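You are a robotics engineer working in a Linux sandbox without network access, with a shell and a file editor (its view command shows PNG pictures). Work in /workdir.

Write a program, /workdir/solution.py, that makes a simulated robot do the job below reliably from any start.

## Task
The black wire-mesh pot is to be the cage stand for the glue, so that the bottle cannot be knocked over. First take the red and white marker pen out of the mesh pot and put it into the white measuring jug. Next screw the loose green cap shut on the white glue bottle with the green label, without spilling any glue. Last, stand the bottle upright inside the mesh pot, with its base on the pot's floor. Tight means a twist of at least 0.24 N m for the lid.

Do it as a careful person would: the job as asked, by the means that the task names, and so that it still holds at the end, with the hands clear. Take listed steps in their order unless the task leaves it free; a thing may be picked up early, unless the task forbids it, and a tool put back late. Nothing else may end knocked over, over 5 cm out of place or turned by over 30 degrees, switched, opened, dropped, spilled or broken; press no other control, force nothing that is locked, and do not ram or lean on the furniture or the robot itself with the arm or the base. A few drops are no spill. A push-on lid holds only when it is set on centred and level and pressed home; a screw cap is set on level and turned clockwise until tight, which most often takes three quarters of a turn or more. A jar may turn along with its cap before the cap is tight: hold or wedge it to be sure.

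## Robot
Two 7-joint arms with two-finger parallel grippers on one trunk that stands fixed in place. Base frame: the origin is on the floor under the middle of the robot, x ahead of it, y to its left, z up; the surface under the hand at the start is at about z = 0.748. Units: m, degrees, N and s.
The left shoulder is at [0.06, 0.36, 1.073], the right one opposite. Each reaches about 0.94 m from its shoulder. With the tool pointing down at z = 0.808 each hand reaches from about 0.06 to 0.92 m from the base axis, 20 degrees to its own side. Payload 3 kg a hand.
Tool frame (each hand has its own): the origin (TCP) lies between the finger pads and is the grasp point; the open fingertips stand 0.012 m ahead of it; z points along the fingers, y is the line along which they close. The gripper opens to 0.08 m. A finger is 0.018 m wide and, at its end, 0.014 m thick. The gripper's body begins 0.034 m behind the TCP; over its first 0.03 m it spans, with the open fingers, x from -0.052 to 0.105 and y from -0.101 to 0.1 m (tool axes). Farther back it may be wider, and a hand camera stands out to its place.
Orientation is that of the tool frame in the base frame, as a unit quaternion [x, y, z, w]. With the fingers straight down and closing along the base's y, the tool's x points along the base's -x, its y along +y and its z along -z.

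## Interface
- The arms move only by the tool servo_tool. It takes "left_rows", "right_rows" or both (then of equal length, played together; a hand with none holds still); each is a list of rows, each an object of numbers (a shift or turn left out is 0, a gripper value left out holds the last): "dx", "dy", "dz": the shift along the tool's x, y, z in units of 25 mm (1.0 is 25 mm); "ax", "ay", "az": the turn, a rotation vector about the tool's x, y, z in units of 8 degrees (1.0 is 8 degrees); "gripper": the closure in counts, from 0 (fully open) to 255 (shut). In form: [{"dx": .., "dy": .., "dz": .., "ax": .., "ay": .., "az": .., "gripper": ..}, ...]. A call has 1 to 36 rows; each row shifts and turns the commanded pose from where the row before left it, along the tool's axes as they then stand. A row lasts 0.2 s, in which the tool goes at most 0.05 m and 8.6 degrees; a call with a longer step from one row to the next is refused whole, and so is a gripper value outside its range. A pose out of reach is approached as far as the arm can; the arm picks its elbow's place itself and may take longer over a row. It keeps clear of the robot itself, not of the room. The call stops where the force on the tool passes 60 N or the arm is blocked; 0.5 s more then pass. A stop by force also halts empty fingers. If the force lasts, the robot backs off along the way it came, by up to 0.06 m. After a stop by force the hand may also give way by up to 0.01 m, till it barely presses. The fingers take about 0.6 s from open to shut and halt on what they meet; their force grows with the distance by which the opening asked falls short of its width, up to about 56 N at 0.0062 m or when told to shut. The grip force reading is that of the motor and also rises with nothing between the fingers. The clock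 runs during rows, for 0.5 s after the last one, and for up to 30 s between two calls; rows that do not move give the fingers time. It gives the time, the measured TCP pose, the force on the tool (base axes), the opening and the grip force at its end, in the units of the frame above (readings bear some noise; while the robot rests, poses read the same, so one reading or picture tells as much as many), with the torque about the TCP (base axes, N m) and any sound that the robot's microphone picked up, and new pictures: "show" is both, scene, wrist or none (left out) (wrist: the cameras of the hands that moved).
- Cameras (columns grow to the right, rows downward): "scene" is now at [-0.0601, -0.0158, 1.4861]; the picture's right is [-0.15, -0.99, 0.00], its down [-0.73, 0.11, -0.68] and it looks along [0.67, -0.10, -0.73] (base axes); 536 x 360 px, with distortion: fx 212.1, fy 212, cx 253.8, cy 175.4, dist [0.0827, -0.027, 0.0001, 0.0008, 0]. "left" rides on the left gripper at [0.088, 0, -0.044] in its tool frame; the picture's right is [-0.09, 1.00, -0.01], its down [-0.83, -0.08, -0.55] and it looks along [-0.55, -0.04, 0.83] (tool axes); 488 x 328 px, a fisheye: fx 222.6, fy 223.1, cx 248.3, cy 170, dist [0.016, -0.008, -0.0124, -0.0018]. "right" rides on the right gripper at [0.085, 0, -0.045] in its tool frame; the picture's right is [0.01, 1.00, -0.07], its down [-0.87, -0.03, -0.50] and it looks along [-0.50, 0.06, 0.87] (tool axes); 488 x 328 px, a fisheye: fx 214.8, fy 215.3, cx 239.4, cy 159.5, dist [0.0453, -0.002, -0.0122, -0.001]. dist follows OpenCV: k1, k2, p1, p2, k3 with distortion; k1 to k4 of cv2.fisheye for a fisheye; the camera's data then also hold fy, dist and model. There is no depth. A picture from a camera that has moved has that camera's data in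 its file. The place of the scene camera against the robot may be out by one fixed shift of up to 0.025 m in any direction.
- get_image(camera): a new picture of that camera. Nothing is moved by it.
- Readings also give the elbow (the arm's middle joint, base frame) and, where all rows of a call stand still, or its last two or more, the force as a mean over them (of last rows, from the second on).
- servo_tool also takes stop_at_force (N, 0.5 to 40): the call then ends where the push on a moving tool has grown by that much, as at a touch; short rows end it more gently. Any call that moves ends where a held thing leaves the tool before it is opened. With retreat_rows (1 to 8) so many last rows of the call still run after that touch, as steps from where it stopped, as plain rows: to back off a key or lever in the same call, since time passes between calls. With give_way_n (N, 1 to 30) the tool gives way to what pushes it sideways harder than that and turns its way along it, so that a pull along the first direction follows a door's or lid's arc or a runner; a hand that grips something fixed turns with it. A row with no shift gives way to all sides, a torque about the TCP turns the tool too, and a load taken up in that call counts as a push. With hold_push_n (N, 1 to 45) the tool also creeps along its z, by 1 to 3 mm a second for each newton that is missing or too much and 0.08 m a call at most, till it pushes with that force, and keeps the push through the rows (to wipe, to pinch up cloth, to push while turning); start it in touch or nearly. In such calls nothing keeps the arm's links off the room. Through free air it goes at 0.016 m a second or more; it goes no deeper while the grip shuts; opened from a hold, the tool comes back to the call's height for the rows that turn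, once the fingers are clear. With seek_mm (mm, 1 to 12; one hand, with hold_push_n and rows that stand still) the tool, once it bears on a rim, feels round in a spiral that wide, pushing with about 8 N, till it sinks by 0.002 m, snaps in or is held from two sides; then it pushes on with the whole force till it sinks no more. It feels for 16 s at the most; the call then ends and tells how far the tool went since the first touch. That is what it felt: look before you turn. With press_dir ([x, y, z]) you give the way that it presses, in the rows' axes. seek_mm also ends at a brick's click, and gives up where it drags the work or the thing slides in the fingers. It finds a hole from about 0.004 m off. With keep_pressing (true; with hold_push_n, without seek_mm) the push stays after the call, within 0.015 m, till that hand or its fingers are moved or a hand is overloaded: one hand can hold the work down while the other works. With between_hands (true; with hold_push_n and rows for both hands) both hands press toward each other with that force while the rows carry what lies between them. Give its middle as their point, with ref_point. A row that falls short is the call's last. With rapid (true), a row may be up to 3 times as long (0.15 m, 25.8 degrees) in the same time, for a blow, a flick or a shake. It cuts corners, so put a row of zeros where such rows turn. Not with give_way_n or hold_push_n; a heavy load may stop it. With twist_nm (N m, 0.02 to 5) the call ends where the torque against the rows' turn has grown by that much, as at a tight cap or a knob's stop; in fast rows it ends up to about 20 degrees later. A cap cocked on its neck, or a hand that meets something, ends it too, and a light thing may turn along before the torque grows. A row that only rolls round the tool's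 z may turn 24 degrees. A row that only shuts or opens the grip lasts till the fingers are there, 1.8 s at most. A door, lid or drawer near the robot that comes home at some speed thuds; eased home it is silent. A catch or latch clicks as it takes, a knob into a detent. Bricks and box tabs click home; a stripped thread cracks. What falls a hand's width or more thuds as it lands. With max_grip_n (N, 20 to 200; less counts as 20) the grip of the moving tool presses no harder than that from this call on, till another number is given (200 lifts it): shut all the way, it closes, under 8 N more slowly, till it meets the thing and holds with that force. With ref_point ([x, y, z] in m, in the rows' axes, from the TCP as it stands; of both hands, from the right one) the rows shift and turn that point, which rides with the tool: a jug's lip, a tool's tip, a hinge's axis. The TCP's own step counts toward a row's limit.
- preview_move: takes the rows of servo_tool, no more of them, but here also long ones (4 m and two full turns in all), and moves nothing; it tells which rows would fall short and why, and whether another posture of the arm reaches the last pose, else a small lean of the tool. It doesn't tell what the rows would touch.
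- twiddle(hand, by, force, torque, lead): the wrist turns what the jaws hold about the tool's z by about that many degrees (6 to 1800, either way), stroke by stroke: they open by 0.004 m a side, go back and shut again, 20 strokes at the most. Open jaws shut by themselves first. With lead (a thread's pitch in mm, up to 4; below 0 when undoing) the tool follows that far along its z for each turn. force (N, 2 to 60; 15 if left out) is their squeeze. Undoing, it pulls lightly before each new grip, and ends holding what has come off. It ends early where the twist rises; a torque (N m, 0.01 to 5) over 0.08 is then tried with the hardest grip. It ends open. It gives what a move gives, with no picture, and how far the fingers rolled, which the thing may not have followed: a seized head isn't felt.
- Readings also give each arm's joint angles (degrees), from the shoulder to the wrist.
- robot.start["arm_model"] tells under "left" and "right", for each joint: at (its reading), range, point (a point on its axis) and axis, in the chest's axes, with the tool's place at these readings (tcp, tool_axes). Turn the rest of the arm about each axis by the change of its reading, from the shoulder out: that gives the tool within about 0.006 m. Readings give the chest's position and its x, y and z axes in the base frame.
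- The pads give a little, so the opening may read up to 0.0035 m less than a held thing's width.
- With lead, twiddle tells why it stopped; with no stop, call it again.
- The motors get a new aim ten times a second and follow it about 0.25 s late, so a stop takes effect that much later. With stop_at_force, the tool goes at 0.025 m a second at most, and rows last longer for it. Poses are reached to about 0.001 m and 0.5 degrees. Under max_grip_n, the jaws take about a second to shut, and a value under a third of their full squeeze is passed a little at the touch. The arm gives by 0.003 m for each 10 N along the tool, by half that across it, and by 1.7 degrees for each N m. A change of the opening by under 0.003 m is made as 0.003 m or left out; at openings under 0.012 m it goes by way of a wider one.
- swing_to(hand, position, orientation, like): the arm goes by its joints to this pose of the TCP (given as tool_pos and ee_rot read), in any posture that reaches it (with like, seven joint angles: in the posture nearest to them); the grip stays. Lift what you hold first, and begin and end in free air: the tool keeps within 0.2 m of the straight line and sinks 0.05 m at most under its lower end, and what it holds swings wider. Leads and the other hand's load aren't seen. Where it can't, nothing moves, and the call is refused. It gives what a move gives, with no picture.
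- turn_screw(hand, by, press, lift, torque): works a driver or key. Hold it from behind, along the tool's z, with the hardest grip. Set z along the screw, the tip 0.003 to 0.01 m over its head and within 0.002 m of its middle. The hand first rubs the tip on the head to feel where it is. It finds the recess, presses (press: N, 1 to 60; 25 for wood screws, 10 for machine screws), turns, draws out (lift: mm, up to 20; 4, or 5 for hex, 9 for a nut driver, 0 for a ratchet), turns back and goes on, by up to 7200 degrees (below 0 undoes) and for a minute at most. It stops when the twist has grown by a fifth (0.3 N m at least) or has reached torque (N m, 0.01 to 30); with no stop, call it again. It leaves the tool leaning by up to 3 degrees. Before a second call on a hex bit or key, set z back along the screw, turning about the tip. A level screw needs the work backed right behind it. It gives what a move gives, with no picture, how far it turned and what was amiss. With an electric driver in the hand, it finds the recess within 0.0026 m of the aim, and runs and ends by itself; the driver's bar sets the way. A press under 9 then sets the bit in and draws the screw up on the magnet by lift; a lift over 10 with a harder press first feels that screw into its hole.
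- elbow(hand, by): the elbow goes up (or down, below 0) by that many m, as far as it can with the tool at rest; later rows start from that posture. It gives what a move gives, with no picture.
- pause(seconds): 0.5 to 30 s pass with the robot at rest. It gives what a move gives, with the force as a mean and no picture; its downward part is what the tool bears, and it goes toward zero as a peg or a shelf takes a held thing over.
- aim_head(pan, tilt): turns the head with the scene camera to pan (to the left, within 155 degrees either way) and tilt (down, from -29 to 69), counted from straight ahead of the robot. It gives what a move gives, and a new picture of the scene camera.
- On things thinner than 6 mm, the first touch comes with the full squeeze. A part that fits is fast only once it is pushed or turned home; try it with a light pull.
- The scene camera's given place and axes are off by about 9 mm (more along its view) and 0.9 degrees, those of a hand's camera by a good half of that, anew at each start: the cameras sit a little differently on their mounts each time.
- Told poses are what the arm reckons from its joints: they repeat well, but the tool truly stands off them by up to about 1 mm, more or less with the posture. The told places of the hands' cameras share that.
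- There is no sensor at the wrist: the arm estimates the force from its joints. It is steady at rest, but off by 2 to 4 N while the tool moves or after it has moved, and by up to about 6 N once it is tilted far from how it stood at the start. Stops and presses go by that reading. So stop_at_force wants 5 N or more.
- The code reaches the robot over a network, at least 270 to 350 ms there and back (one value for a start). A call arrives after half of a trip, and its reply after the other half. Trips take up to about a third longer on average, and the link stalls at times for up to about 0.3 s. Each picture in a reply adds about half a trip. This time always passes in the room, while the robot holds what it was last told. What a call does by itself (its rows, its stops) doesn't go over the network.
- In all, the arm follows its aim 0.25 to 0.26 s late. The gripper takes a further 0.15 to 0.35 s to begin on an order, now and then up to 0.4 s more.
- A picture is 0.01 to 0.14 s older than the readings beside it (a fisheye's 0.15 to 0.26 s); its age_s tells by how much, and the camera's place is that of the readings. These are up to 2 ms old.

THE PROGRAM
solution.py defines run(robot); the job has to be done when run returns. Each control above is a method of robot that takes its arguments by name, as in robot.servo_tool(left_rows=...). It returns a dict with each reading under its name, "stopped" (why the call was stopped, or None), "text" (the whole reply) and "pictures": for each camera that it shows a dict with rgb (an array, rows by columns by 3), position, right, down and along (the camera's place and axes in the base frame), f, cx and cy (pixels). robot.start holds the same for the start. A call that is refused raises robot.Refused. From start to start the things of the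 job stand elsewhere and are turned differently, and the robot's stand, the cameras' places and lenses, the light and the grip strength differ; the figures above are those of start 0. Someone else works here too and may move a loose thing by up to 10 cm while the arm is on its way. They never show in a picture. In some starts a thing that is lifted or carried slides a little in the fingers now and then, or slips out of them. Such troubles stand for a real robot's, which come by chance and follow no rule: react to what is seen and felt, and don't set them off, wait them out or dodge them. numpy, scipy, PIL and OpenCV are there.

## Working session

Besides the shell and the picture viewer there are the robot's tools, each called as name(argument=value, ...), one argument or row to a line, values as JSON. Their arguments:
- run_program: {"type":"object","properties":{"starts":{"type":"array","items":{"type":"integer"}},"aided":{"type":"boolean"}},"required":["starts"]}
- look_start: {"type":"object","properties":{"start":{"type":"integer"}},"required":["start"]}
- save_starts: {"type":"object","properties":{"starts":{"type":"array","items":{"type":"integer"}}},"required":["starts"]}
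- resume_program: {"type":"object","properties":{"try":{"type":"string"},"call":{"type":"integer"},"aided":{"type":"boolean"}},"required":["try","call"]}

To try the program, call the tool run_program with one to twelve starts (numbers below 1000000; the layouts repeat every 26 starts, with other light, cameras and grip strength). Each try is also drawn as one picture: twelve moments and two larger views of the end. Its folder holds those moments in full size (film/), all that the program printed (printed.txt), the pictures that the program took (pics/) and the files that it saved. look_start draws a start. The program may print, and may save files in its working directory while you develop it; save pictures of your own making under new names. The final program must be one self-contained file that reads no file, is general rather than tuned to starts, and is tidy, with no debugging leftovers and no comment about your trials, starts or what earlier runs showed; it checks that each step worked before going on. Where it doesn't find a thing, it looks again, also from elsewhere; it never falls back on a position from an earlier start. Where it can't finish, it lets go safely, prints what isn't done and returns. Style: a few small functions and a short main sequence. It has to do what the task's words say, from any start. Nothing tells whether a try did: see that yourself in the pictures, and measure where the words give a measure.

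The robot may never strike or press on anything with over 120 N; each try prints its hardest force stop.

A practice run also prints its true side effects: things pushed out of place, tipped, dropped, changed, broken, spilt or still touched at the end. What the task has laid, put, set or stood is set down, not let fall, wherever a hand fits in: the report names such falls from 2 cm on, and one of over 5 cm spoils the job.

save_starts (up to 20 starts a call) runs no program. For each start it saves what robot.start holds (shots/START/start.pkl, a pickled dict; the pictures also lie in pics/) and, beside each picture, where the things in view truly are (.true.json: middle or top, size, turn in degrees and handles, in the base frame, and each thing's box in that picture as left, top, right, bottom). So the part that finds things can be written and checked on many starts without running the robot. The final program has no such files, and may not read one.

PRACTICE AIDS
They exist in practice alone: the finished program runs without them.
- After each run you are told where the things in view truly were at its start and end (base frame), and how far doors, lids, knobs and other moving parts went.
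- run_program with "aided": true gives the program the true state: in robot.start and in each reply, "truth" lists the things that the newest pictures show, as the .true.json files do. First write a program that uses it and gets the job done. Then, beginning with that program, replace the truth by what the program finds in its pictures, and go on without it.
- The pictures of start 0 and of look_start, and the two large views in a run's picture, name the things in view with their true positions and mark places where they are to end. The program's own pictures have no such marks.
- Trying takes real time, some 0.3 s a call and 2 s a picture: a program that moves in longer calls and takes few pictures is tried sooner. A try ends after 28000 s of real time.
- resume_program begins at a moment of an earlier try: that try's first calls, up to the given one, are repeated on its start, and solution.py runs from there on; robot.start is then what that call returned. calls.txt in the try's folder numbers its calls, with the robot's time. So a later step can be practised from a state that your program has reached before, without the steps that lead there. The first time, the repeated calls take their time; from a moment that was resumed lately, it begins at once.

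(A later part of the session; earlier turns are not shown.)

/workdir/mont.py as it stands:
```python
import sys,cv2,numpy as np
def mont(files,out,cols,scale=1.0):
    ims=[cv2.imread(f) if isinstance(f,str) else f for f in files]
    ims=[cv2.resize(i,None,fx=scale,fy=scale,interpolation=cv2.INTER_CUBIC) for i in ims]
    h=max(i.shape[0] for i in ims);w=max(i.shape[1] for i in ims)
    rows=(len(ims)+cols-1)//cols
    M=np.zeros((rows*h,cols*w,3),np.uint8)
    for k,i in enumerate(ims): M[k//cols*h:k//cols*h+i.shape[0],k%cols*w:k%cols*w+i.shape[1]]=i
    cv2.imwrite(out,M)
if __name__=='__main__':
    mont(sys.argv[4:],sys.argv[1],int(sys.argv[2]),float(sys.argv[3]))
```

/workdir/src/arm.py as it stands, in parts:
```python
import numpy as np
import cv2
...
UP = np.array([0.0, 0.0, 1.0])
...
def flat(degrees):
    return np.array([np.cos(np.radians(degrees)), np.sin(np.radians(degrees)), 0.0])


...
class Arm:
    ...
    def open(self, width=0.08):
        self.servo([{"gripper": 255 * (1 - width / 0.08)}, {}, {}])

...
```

run_program(
  starts=[26,2,3,4,5,6,8,10],
  aided=true,
)

```text
start 26: the program ran to its end; ended at 153 s after 83 calls; force stops 0; side effects: none; picture: runs/012_start26/film.png
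truly, at the start (base frame, m): marker pen middle [0.594, -0.051, 0.819], turned -5.0 degrees; measuring jug middle [0.573, -0.444, 0.82], turned -89.0 degrees; glue bottle middle [0.651, 0.17, 0.817], turned 13.0 degrees; pen pot top [0.586, -0.066, 0.752], turned -112.0 degrees; pen pot middle [0.586, -0.066, 0.797], turned -112.0 degrees; lid middle [0.663, 0.232, 0.756], turned -83.0 degrees
truly, at the end (base frame, m): marker pen middle [0.571, -0.428, 0.819], turned -50.0 degrees; measuring jug middle [0.573, -0.444, 0.82], turned -89.0 degrees; glue bottle middle [0.651, 0.111, 0.817], turned 8.0 degrees; pen pot top [0.586, -0.066, 0.752], turned -112.0 degrees; lid middle [0.687, 0.134, 0.756], turned 87.0 degrees; pen pot middle [0.586, -0.066, 0.797], turned -112.0 degrees; felt pen middle [0.911, 0.374, 0.755], turned -94.0 degrees; pencil middle [0.932, 0.404, 0.752], turned 1.0 degrees; paint box lid middle [0.936, -0.013, 0.808], turned to 122.0 degrees (shut 0.0, open 122.0); felt pen cap middle [0.962, 0.371, 0.755], turned -94.0 degrees
truly, parts that move: heat tool switch slides from 0 (shut) to 14 (open) mm: 0 at the start, 0 to 0 on the way, 0 at the end; paint box lid turns from 0 (shut) to 122 (open) degrees: 122 at the start, 122 to 122 on the way, 122 at the end
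carry pen right 0
touch True 0.0
hold [ 0.   -0.06  0.  ] 3
carry bottle left 0
touch True -0.0001
TROUBLE 79 the left hand stopped in row 10 (left hand): the held thing left the tool; the commanded pose is now the measured one thud [0.6641 0.231  0.2002]
[([0.687, 0.134, 0.756], 180), ([0.651, 0.111, 0.817], 0), ([0.571, -0.428, 0.819], 90)]
GIVE UP

start 2: the program ran to its end; ended at 332 s after 163 calls; force stops 0; side effects: none; picture: runs/012_start2/film.png
truly, at the start (base frame, m): marker pen middle [0.722, 0.04, 0.816], turned -154.0 degrees; measuring jug middle [0.706, -0.366, 0.817], turned 39.0 degrees; glue bottle middle [0.647, -0.055, 0.813], turned 134.0 degrees; pen pot top [0.721, 0.056, 0.748], turned 99.0 degrees; lid middle [0.702, 0.249, 0.752], turned -87.0 degrees
truly, at the end (base frame, m): marker pen middle [0.694, -0.376, 0.816], turned -177.0 degrees; measuring jug middle [0.706, -0.366, 0.817], turned 39.0 degrees; glue bottle middle [0.722, 0.055, 0.817], turned 142.0 degrees; pen pot top [0.722, 0.056, 0.748], turned 99.0 degrees
truly, parts that move: paint box lid turns from 0 (shut) to 122 (open) degrees: 122 at the start, 122 to 122 on the way, 122 at the end; heat tool switch slides from 0 (shut) to 14 (open) mm: 0 at the start, 0 to 0 on the way, 0 at the end
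carry pen right 4
touch True 0.0006
hold [ 0.   -0.02  0.  ] -9
carry bottle right 0
touch True 0.0001
first touch [0.0006 0.0006 0.1439]
turned 271.4337533271457 [-1.0e-04 -7.0e-04 -3.4e-03]
twist 3 [0.61 0.64]
carry bottle left 0
touch True 0.0035

start 3: the program ran to its end; ended at 279 s after 146 calls; force stops 0; side effects: none; picture: runs/012_start3/film.png
truly, at the start (base frame, m): marker pen middle [0.584, -0.197, 0.813], turned 139.0 degrees; measuring jug middle [0.638, -0.417, 0.814], turned 131.0 degrees; glue bottle middle [0.59, -0.014, 0.811], turned 2.0 degrees; pen pot top [0.599, -0.189, 0.746], turned 33.0 degrees
truly, at the end (base frame, m): marker pen middle [0.648, -0.428, 0.813], turned 67.0 degrees; measuring jug middle [0.638, -0.417, 0.814], turned 131.0 degrees; glue bottle middle [0.6, -0.188, 0.815], turned -13.0 degrees; pen pot top [0.599, -0.189, 0.746], turned 33.0 degrees; lid middle [0.6, -0.188, 0.879], turned -59.0 degrees; pen pot middle [0.599, -0.189, 0.791], turned 33.0 degrees; sponge middle [0.792, -0.364, 0.761]
truly, parts that move: heat tool switch slides from 0 (shut) to 14 (open) mm: 0 at the start, 0 to 0 on the way, 0 at the end; paint box lid turns from 0 (shut) to 122 (open) degrees: 122 at the start, 122 to 122 on the way, 122 at the end
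carry pen right 0
touch True 0.0001
hold [0. 0. 0.] -2
first touch [ 0.0002 -0.0003  0.1443]
turned 280.91444688854665 [-0.0003  0.0002 -0.0036]
twist 7 [0.58 0.45]
carry bottle right 0
touch True 0.0036

start 4: the program ran to its end; ended at 316 s after 161 calls; force stops 0; side effects: none; picture: runs/012_start4/film.png
truly, at the start (base frame, m): marker pen middle [0.699, 0.062, 0.825], turned -71.0 degrees; measuring jug middle [0.669, -0.229, 0.826], turned 44.0 degrees; glue bottle middle [0.561, 0.231, 0.822], turned 132.0 degrees; pen pot top [0.683, 0.063, 0.757], turned -178.0 degrees; lid middle [0.625, 0.267, 0.761], turned -142.0 degrees; pen pot middle [0.683, 0.063, 0.802], turned -178.0 degrees
truly, at the end (base frame, m): marker pen middle [0.659, -0.239, 0.825], turned -114.0 degrees; measuring jug middle [0.669, -0.229, 0.826], turned 44.0 degrees; glue bottle middle [0.684, 0.063, 0.826], turned 115.0 degrees; pen pot top [0.683, 0.063, 0.757], turned -178.0 degrees
truly, parts that move: paint box lid turns from 0 (shut) to 122 (open) degrees: 122 at the start, 122 to 122 on the way, 122 at the end; heat tool switch slides from 0 (shut) to 14 (open) mm: 0 at the start, 0 to 0 on the way, 0 at the end
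carry pen right 2
touch True -0.0008
hold [ 0.   -0.06  0.  ] 12
carry bottle left 0
touch True 0.0003
first touch [5.000e-04 1.000e-04 1.534e-01]
seek [-0.0012  0.0013  0.1442]
turned 273.7660595283474 [ 1.0e-04 -9.0e-04 -4.1e-03]
twist 5 [0.63 0.4 ]
carry bottle left 0
touch True 0.0045

start 5: the program ran to its end; ended at 299 s after 158 calls; force stops 0; side effects: none; picture: runs/012_start5/film.png
truly, at the start (base frame, m): marker pen middle [0.687, -0.036, 0.814], turned 135.0 degrees; measuring jug middle [0.629, -0.414, 0.815], turned 18.0 degrees; glue bottle middle [0.596, 0.202, 0.812], turned 75.0 degrees; pen pot top [0.703, -0.03, 0.747], turned 29.0 degrees; lid middle [0.67, 0.199, 0.751], turned -113.0 degrees
truly, at the end (base frame, m): marker pen middle [0.615, -0.418, 0.814], turned 103.0 degrees; measuring jug middle [0.629, -0.414, 0.815], turned 18.0 degrees; glue bottle middle [0.702, -0.03, 0.816], turned 59.0 degrees; pen pot top [0.703, -0.03, 0.747], turned 29.0 degrees; lid middle [0.702, -0.03, 0.88], turned -76.0 degrees
truly, parts that move: paint box lid turns from 0 (shut) to 122 (open) degrees: 122 at the start, 122 to 122 on the way, 122 at the end; heat tool switch slides from 0 (shut) to 14 (open) mm: 0 at the start, 0 to 0 on the way, 0 at the end
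carry pen right 0
touch True 0.0002
hold [ 0.  -0.1  0. ] 6
carry bottle left 0
touch True 0.0004
first touch [1.000e-04 3.000e-04 1.434e-01]
turned 272.01843785374 [ 0.0005  0.     -0.003 ]
twist 4 [0.53 0.56]
carry bottle left 0
touch True 0.0039

start 6: the program ran to its end; ended at 307 s after 159 calls; force stops 0; side effects: none; picture: runs/012_start6/film.png
truly, at the start (base frame, m): marker pen middle [0.742, -0.157, 0.816], turned -70.0 degrees; measuring jug middle [0.735, -0.358, 0.817], turned 139.0 degrees; glue bottle middle [0.747, 0.184, 0.813], turned 38.0 degrees; pen pot top [0.726, -0.156, 0.748], turned -177.0 degrees
truly, at the end (base frame, m): marker pen middle [0.745, -0.368, 0.816], turned 40.0 degrees; measuring jug middle [0.735, -0.358, 0.817], turned 139.0 degrees; glue bottle middle [0.726, -0.156, 0.817], turned 12.0 degrees; pen pot top [0.726, -0.156, 0.748], turned -177.0 degrees; lid middle [0.726, -0.156, 0.882], turned -66.0 degrees
truly, parts that move: paint box lid turns from 0 (shut) to 122 (open) degrees: 122 at the start, 122 to 122 on the way, 122 at the end; heat tool switch slides from 0 (shut) to 14 (open) mm: 0 at the start, 0 to 0 on the way, 0 at the end; art book cover turns from 0 (shut) to 180 (open) degrees: -0 at the start, -0 to -0 on the way, -0 at the end
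carry pen right 0
touch True -0.0009
hold [-0.04 -0.04  0.  ] 10
carry bottle left 0
touch True 0.0001
first touch [-0.0004 -0.0006  0.1447]
turned 271.946290615782 [ 3.0e-04  1.0e-04 -2.7e-03]
twist 2 [0.72 0.67]
carry bottle right 14
touch True 0.0043

start 8: the program ran to its end; ended at 281 s after 144 calls; force stops 0; side effects: none; picture: runs/012_start8/film.png
truly, at the start (base frame, m): marker pen middle [0.825, -0.058, 0.827], turned 112.0 degrees; measuring jug middle [0.757, -0.428, 0.828], turned -116.0 degrees; glue bottle middle [0.676, 0.057, 0.824], turned -80.0 degrees; pen pot top [0.842, -0.058, 0.759], turned 5.0 degrees; lid middle [0.698, 0.297, 0.763], turned -77.0 degrees
truly, at the end (base frame, m): marker pen middle [0.763, -0.416, 0.827], turned 64.0 degrees; measuring jug middle [0.757, -0.428, 0.828], turned -116.0 degrees; glue bottle middle [0.843, -0.058, 0.828], turned -93.0 degrees; pen pot top [0.842, -0.058, 0.759], turned 5.0 degrees
truly, parts that move: paint box lid turns from 0 (shut) to 122 (open) degrees: 122 at the start, 122 to 122 on the way, 122 at the end; heat tool switch slides from 0 (shut) to 14 (open) mm: 0 at the start, 0 to 0 on the way, 0 at the end
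carry pen right 16
touch True 0.0004
hold [0. 0. 0.] -1
first touch [-1.000e-04  2.000e-04  1.448e-01]
turned 272.3864364374617 [ 0.     -0.0003 -0.0032]
twist 5 [0.63 0.84]
carry bottle right 18
touch True 0.0043

start 10: the program ran to its end; ended at 339 s after 181 calls; force stops 0; side effects: none; picture: runs/012_start10/film.png
truly, at the start (base frame, m): marker pen middle [0.831, 0.037, 0.822], turned -55.0 degrees; measuring jug middle [0.799, -0.38, 0.823], turned -131.0 degrees; glue bottle middle [0.754, 0.234, 0.82], turned -162.0 degrees; pen pot top [0.814, 0.034, 0.755], turned -161.0 degrees
truly, at the end (base frame, m): marker pen middle [0.827, -0.124, 0.759], turned -95.0 degrees; measuring jug middle [0.799, -0.38, 0.823], turned -131.0 degrees; glue bottle middle [0.814, 0.034, 0.824], turned -176.0 degrees; pen pot top [0.814, 0.034, 0.755], turned -161.0 degrees
truly, parts that move: paint box lid turns from 0 (shut) to 122 (open) degrees: 122 at the start, 122 to 122 on the way, 122 at the end; heat tool switch slides from 0 (shut) to 14 (open) mm: 0 at the start, 0 to 0 on the way, 0 at the end; art book cover turns from 0 (shut) to 180 (open) degrees: -0 at the start, -0 to -0 on the way, -0 at the end
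carry pen right 30
TROUBLE 34 the right hand stopped in row 12 (right hand): the held thing left the tool; the commanded pose is now the measured one thud [ 0.8152 -0.2465  0.2999]
[([0.7, 0.299, 0.759], 0), ([0.754, 0.234, 0.82], 0), ([0.827, -0.124, 0.759], 162)]
carry pen right 12
touch False -0.0098
hold [-0.06 -0.06  0.  ] 12
carry bottle left 0
touch True 0.0003
first touch [ 5.000e-04 -1.000e-04  1.437e-01]
turned 272.69413443991306 [ 2.0e-04 -1.0e-04 -3.2e-03]
twist 11 [0.23 0.34]
carry bottle left 14
touch True 0.0042
```

```bash
cd /workdir; grep -B12 -A26 "torque grew" runs/012_start10/trace.txt | sed "s/('mark[^)]*), //; s/('meas[^)]*), //; s/('pen [^)]*)//; s/ q \[[^]]*\]//" | cut -c1-170 | sed -n '9,40p'; python3 mont.py v/a.png 2 1.4 $(ls runs/012_start26/pics/*.png | tail -2) $(ls runs/004_start7/pics/*.png | tail -1)  $(ls runs/012_start10/pics/*_right.png | sed -n 14p)
```

```text
132 251.9 attempt/cap/move/line/servo left {} [0.6937, 0.1753, 0.8918] w 0.0358 0.1 F [-0.8, 0.1, 0.0] Mz -0.17 -0.3 []
132 attempt/cap/move/line/servo    T [('glue', [0.693, 0.175, 0.82], -169.0, 0), ('lid', [0.694, 0.176, 0.885], 0.0, 0), ]
133 253.8 attempt/cap/shut/servo left {'max_grip_n': 30} [0.6937, 0.1752, 0.8918] w 0.0268 27.0 F [-0.8, 0.1, 0.0] Mz -0.17 -0.31 []
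133 attempt/cap/shut/servo    T [('glue', [0.693, 0.175, 0.82], -169.0, 0), ('lid', [0.694, 0.176, 0.885], 0.0, 1), ]
134 256.7 attempt/cap/servo left {'hold_push_n': 5, 'twist_nm': 0.35} [0.6937, 0.1748, 0.8915] w 0.0268 27.6 F [-0.8, 0.9, -0.7] Mz -0.04 -0.35 ['stopped in row 7 (left h
134 attempt/cap/servo    T [('glue', [0.693, 0.175, 0.82], -170.0, 1), ('lid', [0.694, 0.175, 0.884], -18.0, 1), ]
135 258.3 attempt/cap/open/servo left {} [0.6937, 0.1748, 0.8915] w 0.0358 0.0 F [-0.4, 0.4, -0.9] Mz -0.03 -0.38 []
135 attempt/cap/open/servo    T [('glue', [0.693, 0.175, 0.82], -170.0, 1), ('lid', [0.694, 0.175, 0.884], -18.0, 1), ]
136 259.7 attempt/cap/move/line/servo left {} [0.6937, 0.1745, 0.8919] w 0.0358 0.0 F [-0.6, 0.9, 0.1] Mz 0.05 -0.39 []
136 attempt/cap/move/line/servo    T [('glue', [0.693, 0.175, 0.82], -170.0, 1), ('lid', [0.694, 0.175, 0.884], -18.0, 1), ]
137 261.5 attempt/cap/shut/servo left {'max_grip_n': 45} [0.6937, 0.1746, 0.892] w 0.0266 38.9 F [-0.1, 2.0, 0.2] Mz 0.02 -0.36 []
137 attempt/cap/shut/servo    T [('glue', [0.693, 0.175, 0.82], -170.0, 1), ('lid', [0.694, 0.175, 0.884], -18.0, 1), ]
138 262.9 attempt/cap/servo left {} [0.6937, 0.1746, 0.892] w 0.0266 39.1 F [-0.7, 1.1, 0.7] Mz 0.06 -0.47 []
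138 attempt/cap/servo    T [('glue', [0.693, 0.175, 0.82], -170.0, 1), ('lid', [0.694, 0.175, 0.884], -18.0, 1), ]
139 264.3 attempt/cap/servo left {} [0.6937, 0.1746, 0.892] w 0.0266 39.0 F [-1.4, 0.9, -0.1] Mz 0.06 -0.5 []
139 attempt/cap/servo    T [('glue', [0.693, 0.175, 0.82], -170.0, 1), ('lid', [0.694, 0.175, 0.884], -19.0, 1), ]
140 265.7 attempt/cap/servo left {} [0.6937, 0.1746, 0.892] w 0.0266 39.4 F [-0.8, 0.0, 0.0] Mz 0.25 -0.62 []
140 attempt/cap/servo    T [('glue', [0.693, 0.175, 0.82], -170.0, 1), ('lid', [0.694, 0.175, 0.884], -20.0, 1), ]
141 267.1 attempt/cap/servo left {} [0.6937, 0.1746, 0.892] w 0.0266 38.7 F [-0.2, 0.3, 0.2] Mz 0.44 -0.79 []
141 attempt/cap/servo    T [('glue', [0.693, 0.175, 0.82], -171.0, 1), ('lid', [0.694, 0.175, 0.884], -20.0, 1), ]
142 268.4 attempt/cap/servo left {} [0.6937, 0.1747, 0.892] w 0.0266 39.2 F [-0.2, 0.7, 0.0] Mz 0.45 -0.8 []
142 attempt/cap/servo    T [('glue', [0.693, 0.175, 0.82], -171.0, 0), ('lid', [0.694, 0.175, 0.884], -20.0, 0), ]
143 269.9 attempt/cap/servo left {} [0.6938, 0.1747, 0.892] w 0.0266 39.2 F [1.2, 1.2, 0.8] Mz 0.4 -0.78 []
143 attempt/cap/servo    T [('glue', [0.693, 0.175, 0.82], -171.0, 0), ('lid', [0.694, 0.175, 0.884], -20.0, 0), ]
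144 271.2 attempt/cap/servo left {} [0.6938, 0.1747, 0.892] w 0.0266 39.1 F [0.9, 1.3, 1.6] Mz 0.33 -0.76 []
144 attempt/cap/servo    T [('glue', [0.693, 0.175, 0.82], -171.0, 1), ('lid', [0.694, 0.175, 0.884], -20.0, 0), ]
145 272.6 attempt/cap/servo left {} [0.6939, 0.1747, 0.892] w 0.0266 39.0 F [-0.4, -0.1, 0.8] Mz 0.25 -0.74 []
145 attempt/cap/servo    T [('glue', [0.693, 0.175, 0.82], -171.0, 0), ('lid', [0.694, 0.175, 0.884], -20.0, 0), ]
146 274.0 attempt/cap/servo left {} [0.6939, 0.1747, 0.892] w 0.0266 39.2 F [-0.3, 1.2, 0.4] Mz 0.23 -0.72 []
146 attempt/cap/servo    T [('glue', [0.693, 0.175, 0.82], -171.0, 1), ('lid', [0.694, 0.175, 0.884], -20.0, 0), ]
147 275.4 attempt/cap/servo left {} [0.6939, 0.1747, 0.892] w 0.0266 39.2 F [-0.8, 1.9, -0.6] Mz 0.22 -0.73 []
```

View /workdir/v/a.png

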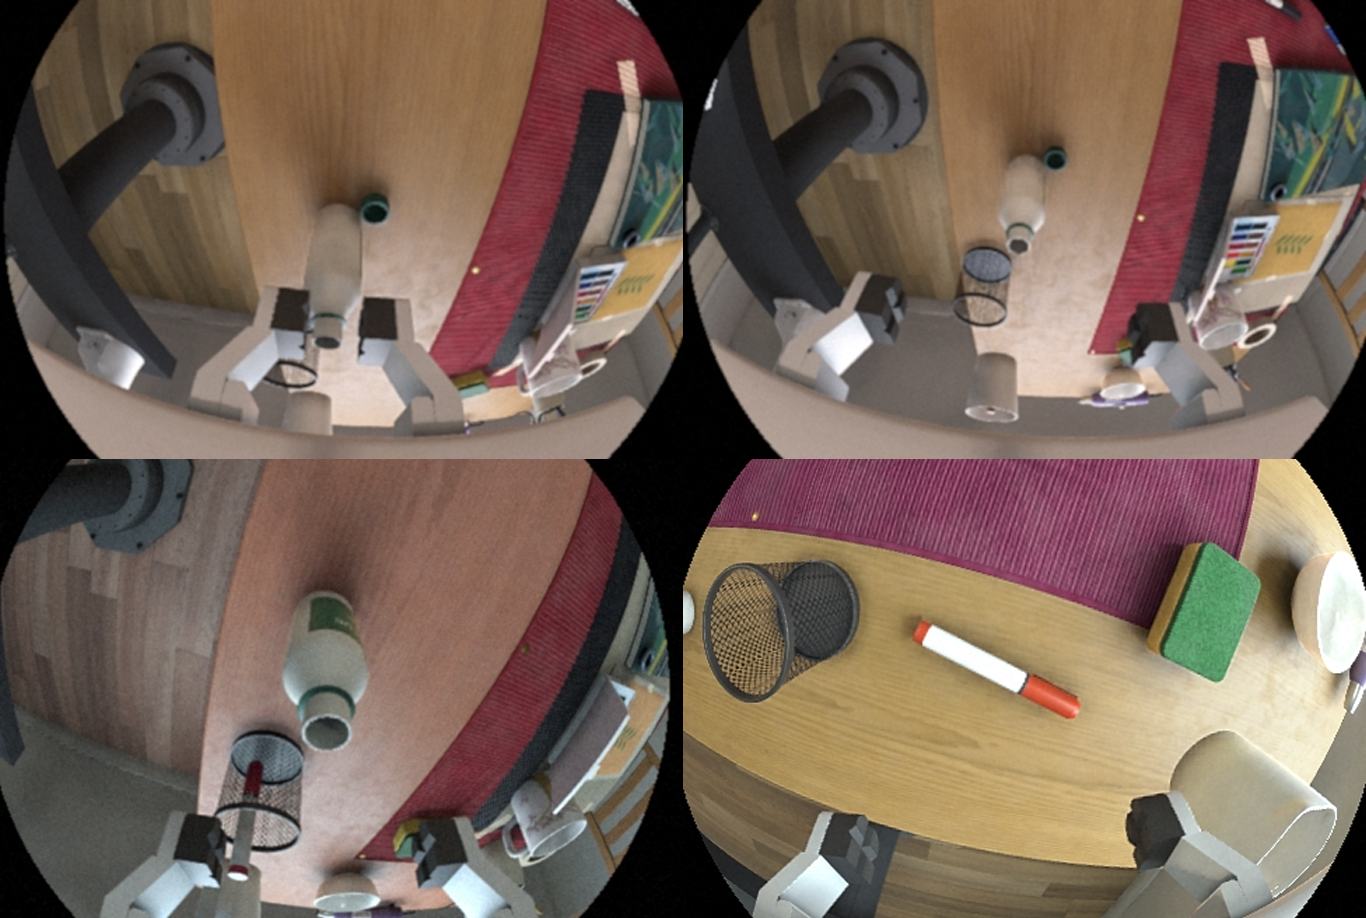

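```bash
cd /workdir; cat > src/view.py <<'E'


class View:
    """A hand camera's picture, with the camera's place corrected by `mount` (shift and turn in its own axes)."""

    def __init__(self, picture, mount=np.zeros(6)):
        self.picture = picture
        self.rgb = picture["rgb"].astype(np.float32)
        self.focus = np.array([picture["f"], picture["fy"]])
        self.middle = np.array([picture["cx"], picture["cy"]])
        self.angles = np.linspace(0, 1.35, 400)
        self.radii = self.angles * np.polyval([*picture["dist"][::-1], 1], self.angles ** 2)
        self.set_mount(mount)

    def set_mount(self, mount):
        axes = np.column_stack([self.picture[k] for k in ("right", "down", "along")])
        self.pos = self.picture["position"] + axes @ mount[:3]
        self.axes = axes @ Rot.from_rotvec(mount[3:]).as_matrix()

    def project(self, points):
        q = (points - self.pos) @ self.axes
        side = np.hypot(q[..., 0], q[..., 1]) + 1e-9
        radius = np.interp(np.arctan2(side, q[..., 2]), self.angles, self.radii, right=9)
        return self.middle + self.focus * q[..., :2] * (radius / side)[..., None]

    def rays(self, pixels):
        q = (pixels - self.middle) / self.focus
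        radius = np.linalg.norm(q, axis=-1, keepdims=True) + 1e-9
        angle = np.interp(radius, self.radii, self.angles)
        return np.concatenate([q / radius * np.sin(angle), np.cos(angle)], -1) @ self.axes.T


def sample(image, pixels):
    pixels = pixels.astype(np.float32)
    return cv2.remap(image, pixels, None, cv2.INTER_LINEAR)


def grid(x0, x1, y0, y1, z, step):
    x, y = np.meshgrid(np.arange(x0, x1, step), np.arange(y0, y1, step), indexing="ij")
    return np.dstack([x, y, np.full_like(x, z)])
E
cat > data.py <<'E'
import pickle,glob,cv2,numpy as np,sys
from mont import mont
np.set_printoptions(precision=4,suppress=True,linewidth=170)
NAMES={'pen':'marker pen','jug':'measuring jug','pot':'pen pot','cap':'lid','bottle':'glue bottle'}
def load(run):
    L=pickle.load(open(f'{run}/log.pkl','rb'));T={}
    for e in L:
        e['pic']['rgb']=cv2.imdecode(e['pic'].pop('png'),1)
        T=dict(T)
        for t in e['truth'] or []: T[t['name']]=t
        e['T']=T
    for a,b in zip(L[-2::-1],L[:0:-1]): a['T']={**b['T'],**a['T']}
    return L
def foot(e,name,z):
    t=e['T'][NAMES[name]];p=np.array(t.get('centre') or t['top'])
    if name=='jug': p[:2]-=0.014*np.array([np.cos(np.radians(t['yaw'])),np.sin(np.radians(t['yaw']))])
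    p[2]=z;return p
def table(L): return L[0]['T']['glue bottle']['foot_top_z'][0]
E
cat > t2.py <<'E'
from data import *
exec(open('src/arm.py').read()+open('src/view.py').read())
L=load(sys.argv[1]);z=table(L)
G=grid(0.45,1.15,-0.75,0.6,z,0.002)
mont([sample(e['pic']['rgb'],View(e['pic']).project(G))[::-1,::-1,::-1] for e in L if e['cam']!='scene' and e['tag'][:5] in('start','surve')],'v/a.png',3,0.9)
E
python3 t2.py runs/012_start26
```

```text
(no output)
```

View /workdir/v/a.png

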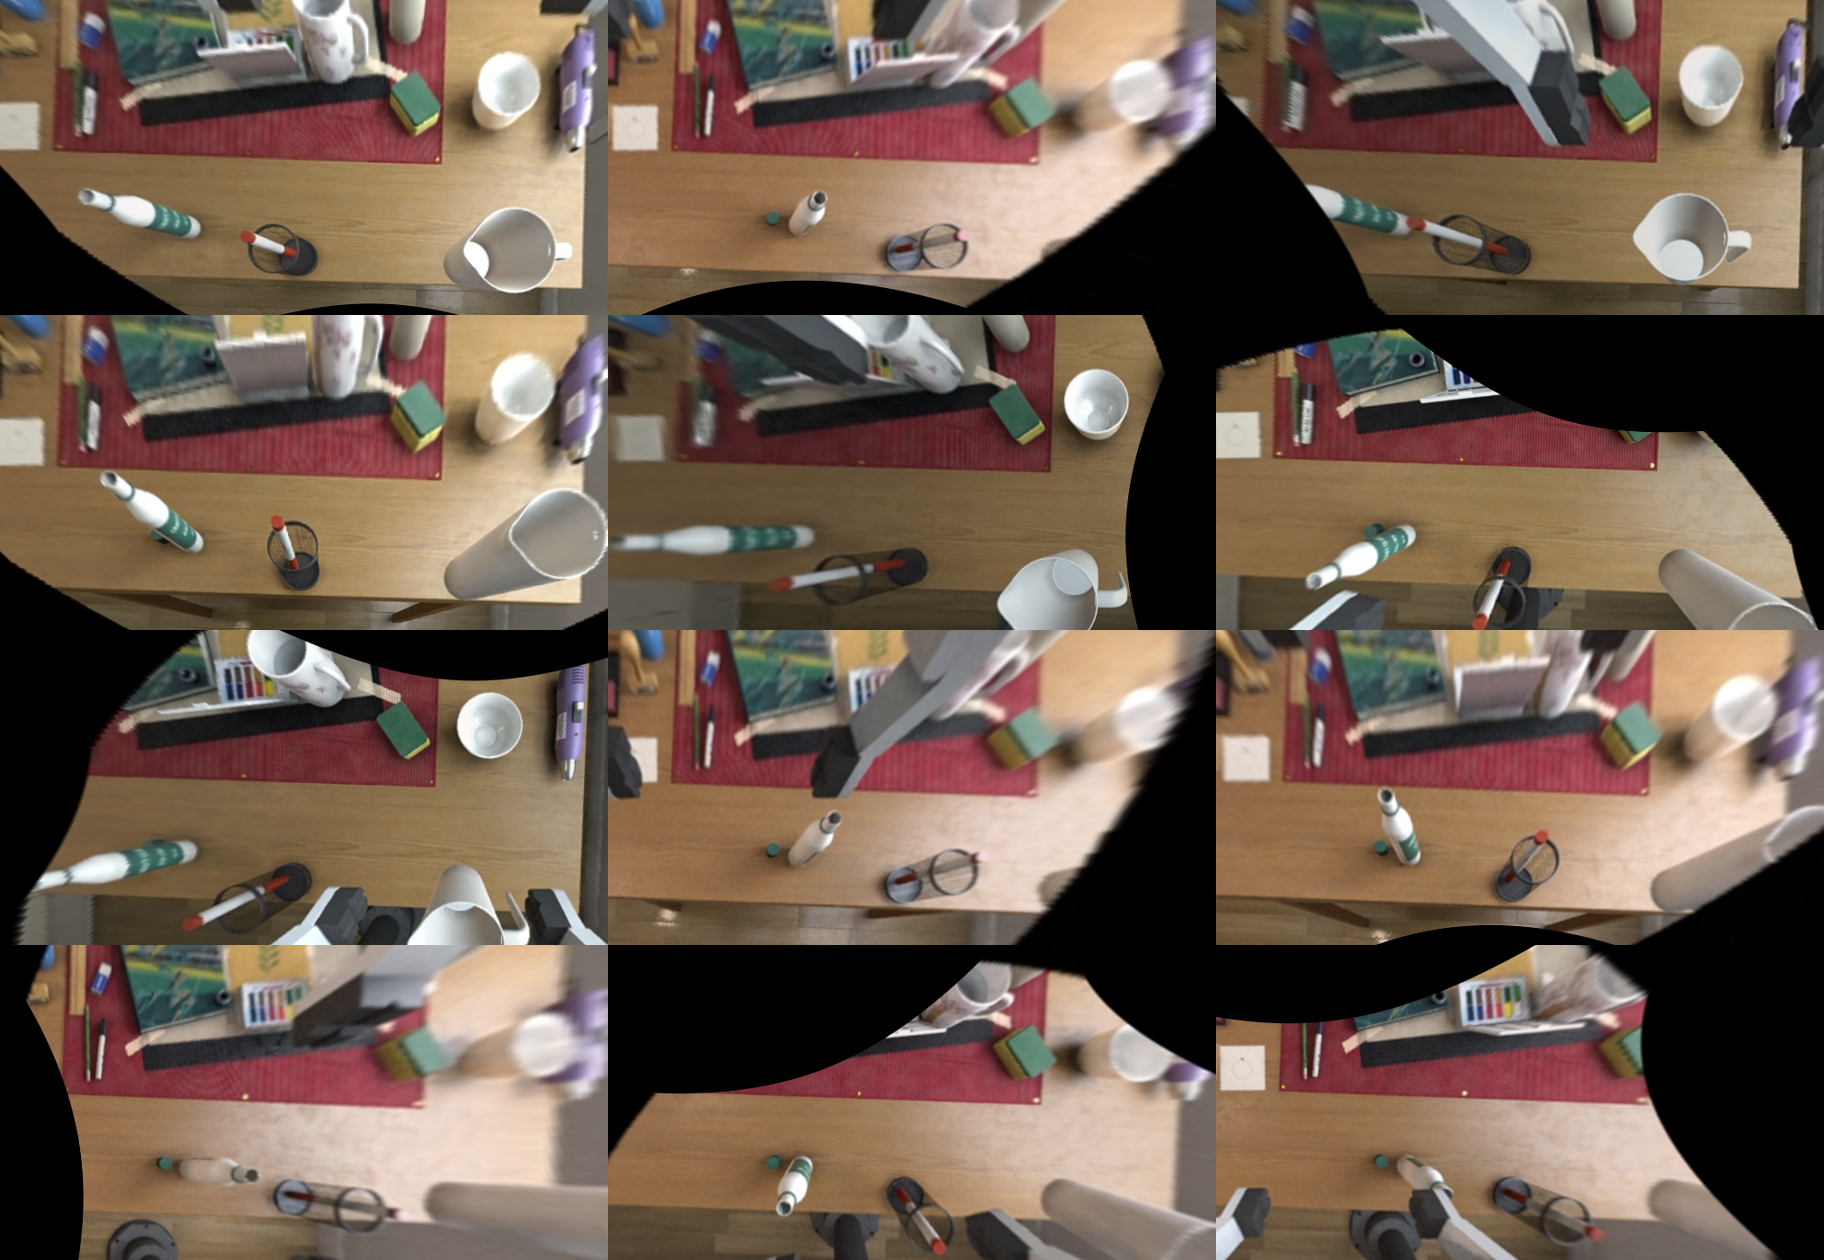

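```bash
cd /workdir; cat > src/view.py <<'E'


def sample(image, pixels):
    return cv2.remap(image, pixels.astype(np.float32), None, cv2.INTER_LINEAR)


def grid(middle, reach, step):
    """Level grid of points that reaches this far (along x, along y) from its middle."""
    x, y = np.meshgrid(*(step * np.arange(-int(r / step), int(r / step) + 1) for r in reach), indexing="ij")
    return middle + np.dstack([x, y, 0 * x])


def unit(v):
    return v / (np.linalg.norm(v, axis=-1, keepdims=True) + 1e-12)


class View:
    """A hand camera's picture. `mount` corrects the camera's told place: a shift and a turn in its own axes."""

    def __init__(self, picture, tool_pos, tool_rot, width, mount):
        self.picture = picture
        self.focus = np.array([picture["f"], picture["fy"]])
        self.middle = np.array([picture["cx"], picture["cy"]])
        self.lens = np.array([*picture["dist"][::-1], 1])
        self.set_mount(mount)
        rgb = picture["rgb"].astype(np.float32)
        rays = self.rays(np.indices(rgb.shape[1::-1]).T)
        eye, way = tool_rot.inv().apply(self.pos - tool_pos), rays @ tool_rot.as_matrix()
        hit = eye + way * (eye[0] / np.maximum(-way[..., :1], 1e-3))
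        finger = (hit[..., 2] < 0.024) & (abs(abs(hit[..., 1]) - width / 2 - 0.012) < 0.016 + width / 10)
        clear = ~finger & (hit[..., 2] > -0.024) & (rays @ self.axes[:, 2] > np.cos(1.02))
        self.colour = np.dstack([np.log(rgb + 12), clear]).astype(np.float32)

    def set_mount(self, mount):
        axes = np.column_stack([self.picture[k] for k in ("right", "down", "along")])
        self.pos = self.picture["position"] + axes @ mount[:3]
        self.axes = axes @ Rot.from_rotvec(mount[3:]).as_matrix()

    def project(self, points):
        q = (points - self.pos) @ self.axes
        side = np.hypot(q[..., 0], q[..., 1]) + 1e-9
        angle = np.minimum(np.arctan2(side, q[..., 2]), 1.3)
        return self.middle + self.focus * q[..., :2] * (angle * np.polyval(self.lens, angle ** 2) / side)[..., None]

    def rays(self, pixels):
        q = (pixels - self.middle) / self.focus
        angles = np.linspace(0, 1.3, 200)
        angle = np.interp(np.linalg.norm(q, axis=-1, keepdims=True), angles * np.polyval(self.lens, angles ** 2), angles)
        return np.concatenate([unit(q) * np.sin(angle), np.cos(angle)], -1) @ self.axes.T


def texture(view, plane):
    """The picture laid on the table's plane, with its contrast evened out, and where that is of use."""
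    laid = sample(view.colour, view.project(plane))
    grey = cv2.GaussianBlur(laid[..., :3].mean(2), (0, 0), 0.9)
    grey -= cv2.GaussianBlur(grey, (0, 0), 6)
    grey /= np.sqrt(cv2.GaussianBlur(grey ** 2, (0, 0), 8)) + 0.02
    steep = unit(view.pos - plane)[..., 2] > 0.6
    usable = cv2.erode(((laid[..., 3] > 0.99) & steep).astype(np.uint8), np.ones((21, 21)))
    return np.clip(128 + 50 * grey, 0, 255).astype(np.uint8), usable


def tie_points(views, height):
    """(view, view, pixels, pixels) for the spots on the table that two of the views share."""
    plane = grid(np.array([0.85, -0.05, height]), (0.36, 0.7), 0.0015).astype(np.float32)
    laid = [(view, *texture(view, plane)) for view in views]
    for (one, a, usable_a), (other, b, usable_b) in combinations(laid, 2):
        here = cv2.goodFeaturesToTrack(a, 150, 0.05, 10, mask=usable_a & usable_b, blockSize=9)
        if here is None:
            continue
        there, _, misfit = cv2.calcOpticalFlowPyrLK(a, b, here, None, winSize=(19, 19), maxLevel=2)
        back = cv2.calcOpticalFlowPyrLK(b, a, there, None, winSize=(19, 19), maxLevel=2)[0]
        good = (np.linalg.norm(back - here, axis=2) < 0.4) & (misfit < 16)
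        if good.any():
            yield one, other, one.project(sample(plane, here)[good]), other.project(sample(plane, there)[good])


def calibrate(left_views, right_views, height):
    """The two cameras' mounts and the table's height that make the views agree."""
    ties = list(tie_points(left_views + right_views, height))

    def misfit(x):
        for views, mount in ((left_views, x[:6]), (right_views, x[6:12])):
            for view in views:
                view.set_mount(mount)
        gaps = []
        for one, other, here, there in ties:
            a, b = one.rays(here), other.rays(there)
            a, b = a / a[:, 2:], b / b[:, 2:]
            gap = one.pos + a * (x[12] - one.pos[2]) - other.pos - b * (x[12] - other.pos[2])
            way = unit(a - b)
            gaps += [np.cross(gap, way)[:, 2], (gap * way).sum(1)]
        return np.concatenate([np.concatenate(gaps) / 0.0006, x[:12] / np.tile(np.repeat([0.004, 0.006], 3), 2)])

    x = np.r_[np.zeros(12), height]
    for scale in (5, 1):
        x = least_squares(misfit, x, loss="cauchy", f_scale=scale, x_scale=0.003, max_nfev=30).x
    return x[:6], x[6:12], x[12], sum(len(t[2]) for t in ties), np.median(abs(misfit(x)))
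E
sed -i 's/^import numpy as np/from itertools import combinations\n\nimport numpy as np/' src/arm.py
cat >> data.py <<'E'
exec(open('src/arm.py').read()+open('src/view.py').read())
def mk(e,M=None):
    s=e['state'];c=e['cam']
    v=View(e['pic'],np.array(s[c+'_tool_pos']),Rot.from_quat(s[c+'_ee_rot']),s[c+'_gripper_width'],np.zeros(6) if M is None else M[c]);v.e=e;return v
def surv(L,M=None): return {c:[mk(e,M) for e in L if e['cam']==c and e['tag'][:5] in('start','surve')] for c in('left','right')}
E
cat > t3.py <<'E'
from data import *
import time
for run in sys.argv[1:]:
    L=load(run);S=surv(L);t=time.time()
    a,b,z,n,m=calibrate(S['left'],S['right'],0.75)
    print(run,(a*1000).round(1),(b*1000).round(1),round((z-table(L))*1000,1),n,round(m,2),round(time.time()-t,1))
    pickle.dump(dict(left=a,right=b,z=z),open('cal/'+run.split('/')[1],'wb'))
E
mkdir -p cal; python3 t3.py runs/01[12]_*
```

```text
runs/011_start0 [-5.7  0.5  2.6 -6.5  0.5 -4.3] [ -6.1   5.2   3.5  -9.5   6.  -11.2] -0.0 1427 1.37 3.1
runs/011_start1 [-2.7  0.3  4.7  4.  -0.5  4.8] [-3.2 -4.1 -1.8  3.3  0.1 -0.8] -0.2 907 1.74 2.9
runs/012_start10 [ 1.5 -0.7 -5.2  2.  -3.3  3.1] [ 3.9  3.7  8.5  1.  -0.5  6.9] -0.2 1782 1.06 2.8
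runs/012_start2 [ 3.3  2.4 -5.3 -1.9 -4.8 -0.6] [ 6.4 -1.7  2.1  3.   5.2 -6.3] -0.5 1163 1.64 2.7
runs/012_start26 [-0.9  4.6 -8.4 -4.8  0.7 -3.8] [10.1  1.4 10.8 -9.7 -9.5 -2.1] 0.2 1519 1.29 2.8
runs/012_start3 [ 2.6  3.6 -8.4 -1.8 -6.4 -7.2] [-0.3  2.3  9.6 -1.  -7.2 10.2] 0.5 891 2.34 3.1
runs/012_start4 [-2.7  4.3 -9.5 -1.6  8.9  1.5] [ 3.4  6.6 -7.6 -1.4 -1.1 10.9] 0.2 1602 1.16 2.9
runs/012_start5 [-1.5  0.7 -1.2 -1.3 -4.1 -1. ] [ 2.8  1.  -3.7 -1.  -1.6 -3.4] 0.4 1314 1.51 2.9
runs/012_start6 [-4.3  3.7 -1.9  6.2  3.   4.4] [-4.4 -3.7  1.9  0.9 -1.7  1.6] 1.1 1323 0.99 2.5
runs/012_start8 [-2.4  4.9  0.7  2.4 -0.8 -4.1] [ 0.5 -5.8  0.7 -1.3 -2.6 -3.3] -0.1 1254 1.26 2.4
```

```bash
cd /workdir; cat > t4.py <<'E'
from data import *
run='runs/012_start10';L=load(run);M=pickle.load(open('cal/012_start10','rb'));z=table(L)
print([(i,e['cam'][0],e['tag'].replace('attempt/','')[:-5],round(e['state'][e['cam']+'_tool_pos'][2]-z,2)) for i,e in enumerate(L) if e['cam']!='scene' and i>12])
C={'bottle':[(0.002,0.024),(0.02,0.024),(0.07,0.024),(0.092,0.024),(0.119,0.015),(0.138,0.0115)],'cap':[(0,0.014),(0.016,0.014)],'pen':[(0.004,0.009),(0.045,0.009),(0.13,0.009),(0.139,0.009)],'pot':[(0.002,0.04),(0.096,0.04),(0.096,0.036)],'jug':[(0,0.048),(0.007,0.045),(0.145,0.06)]}
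def ov(i,names,k=3):
    e=L[i];v=mk(e,M);im=cv2.resize(e['pic']['rgb'][...,::-1],None,fx=k,fy=k,interpolation=cv2.INTER_CUBIC);A=[]
    for n in names:
        f=foot(e,n,z)
        for h,r in C[n]:
            P=(v.project(np.array([f+h*UP+r*flat(a) for a in range(0,360,12)]))+0.5)*k-0.5;A+=list(P)
            for p in P: cv2.circle(im,tuple(np.round(p).astype(int).tolist()),1,(255,0,255),-1)
    A=np.array(A);lo=np.maximum(A.min(0)-40,0).astype(int);hi=(A.max(0)+40).astype(int)
    im=im[lo[1]:hi[1],lo[0]:hi[0]];s=600/max(im.shape[:2])
    return cv2.resize(im,None,fx=s,fy=s,interpolation=cv2.INTER_CUBIC)
ic=[i for i,e in enumerate(L) if e['tag']=='attempt/cap/hover/look'];ir=[i for i,e in enumerate(L) if e['tag']=='attempt/cap/look' and e['cam']=='right']
mont([ov(14,['pen','pot']),ov(ic[1],['cap'],6),ov(ic[3],['bottle']),ov(ir[2],['bottle']),ov(26,['jug']),ov(3,['jug'])],'v/a.png',3)
E
python3 t4.py
```

```text
[(13, 'r', 'carry/hover', 0.24), (14, 'r', 'carry/hover', 0.18), (15, 'r', 'carry', 0.13), (16, 'r', 'carry', 0.3), (17, 'r', '', 0.3), (18, 'r', '', 0.3), (19, 'r', 'carry/hover', 0.24), (20, 'r', 'carry/hover', 0.18), (21, 'r', 'carry', 0.13), (22, 'r', 'carry', 0.3), (23, 'r', 'carry/hover', 0.3), (24, 'r', 'carry', 0.16), (25, 'r', 'carry', 0.19), (26, 'r', 'carry', 0.25), (27, 'l', 'cap/carry/hover', 0.24), (28, 'l', 'cap/carry/hover', 0.18), (29, 'l', 'cap/carry', 0.13), (30, 'l', 'cap/carry', 0.14), (31, 'l', 'cap/carry', 0.14), (32, 'l', 'cap/carry', 0.19), (33, 'l', 'cap/carry', 0.25), (34, 'l', 'cap/hover', 0.2), (35, 'l', 'cap/hover', 0.07), (36, 'l', 'cap', 0.02), (37, 'l', 'cap', 0.02), (38, 'l', 'cap', 0.2), (39, 'r', 'cap', 0.3), (40, 'r', 'cap', 0.12), (41, 'r', 'cap', 0.06), (42, 'r', 'cap', 0.06), (43, 'l', 'cap/hover', 0.22), (44, 'l', 'cap/hover',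 0.18), (45, 'l', 'cap', 0.16), (46, 'l', 'cap', 0.14), (47, 'l', 'cap', 0.14), (48, 'l', 'cap', 0.2), (49, 'r', 'cap', 0.06), (50, 'l', 'carry/hover', 0.24), (51, 'l', 'carry/hover', 0.18), (52, 'l', 'carry', 0.14), (53, 'l', 'carry', 0.26), (54, 'l', 'carry/hover', 0.26), (55, 'l', 'carry', 0.16), (56, 'l', 'carry', 0.19), (57, 'l', 'carry', 0.25)]
```

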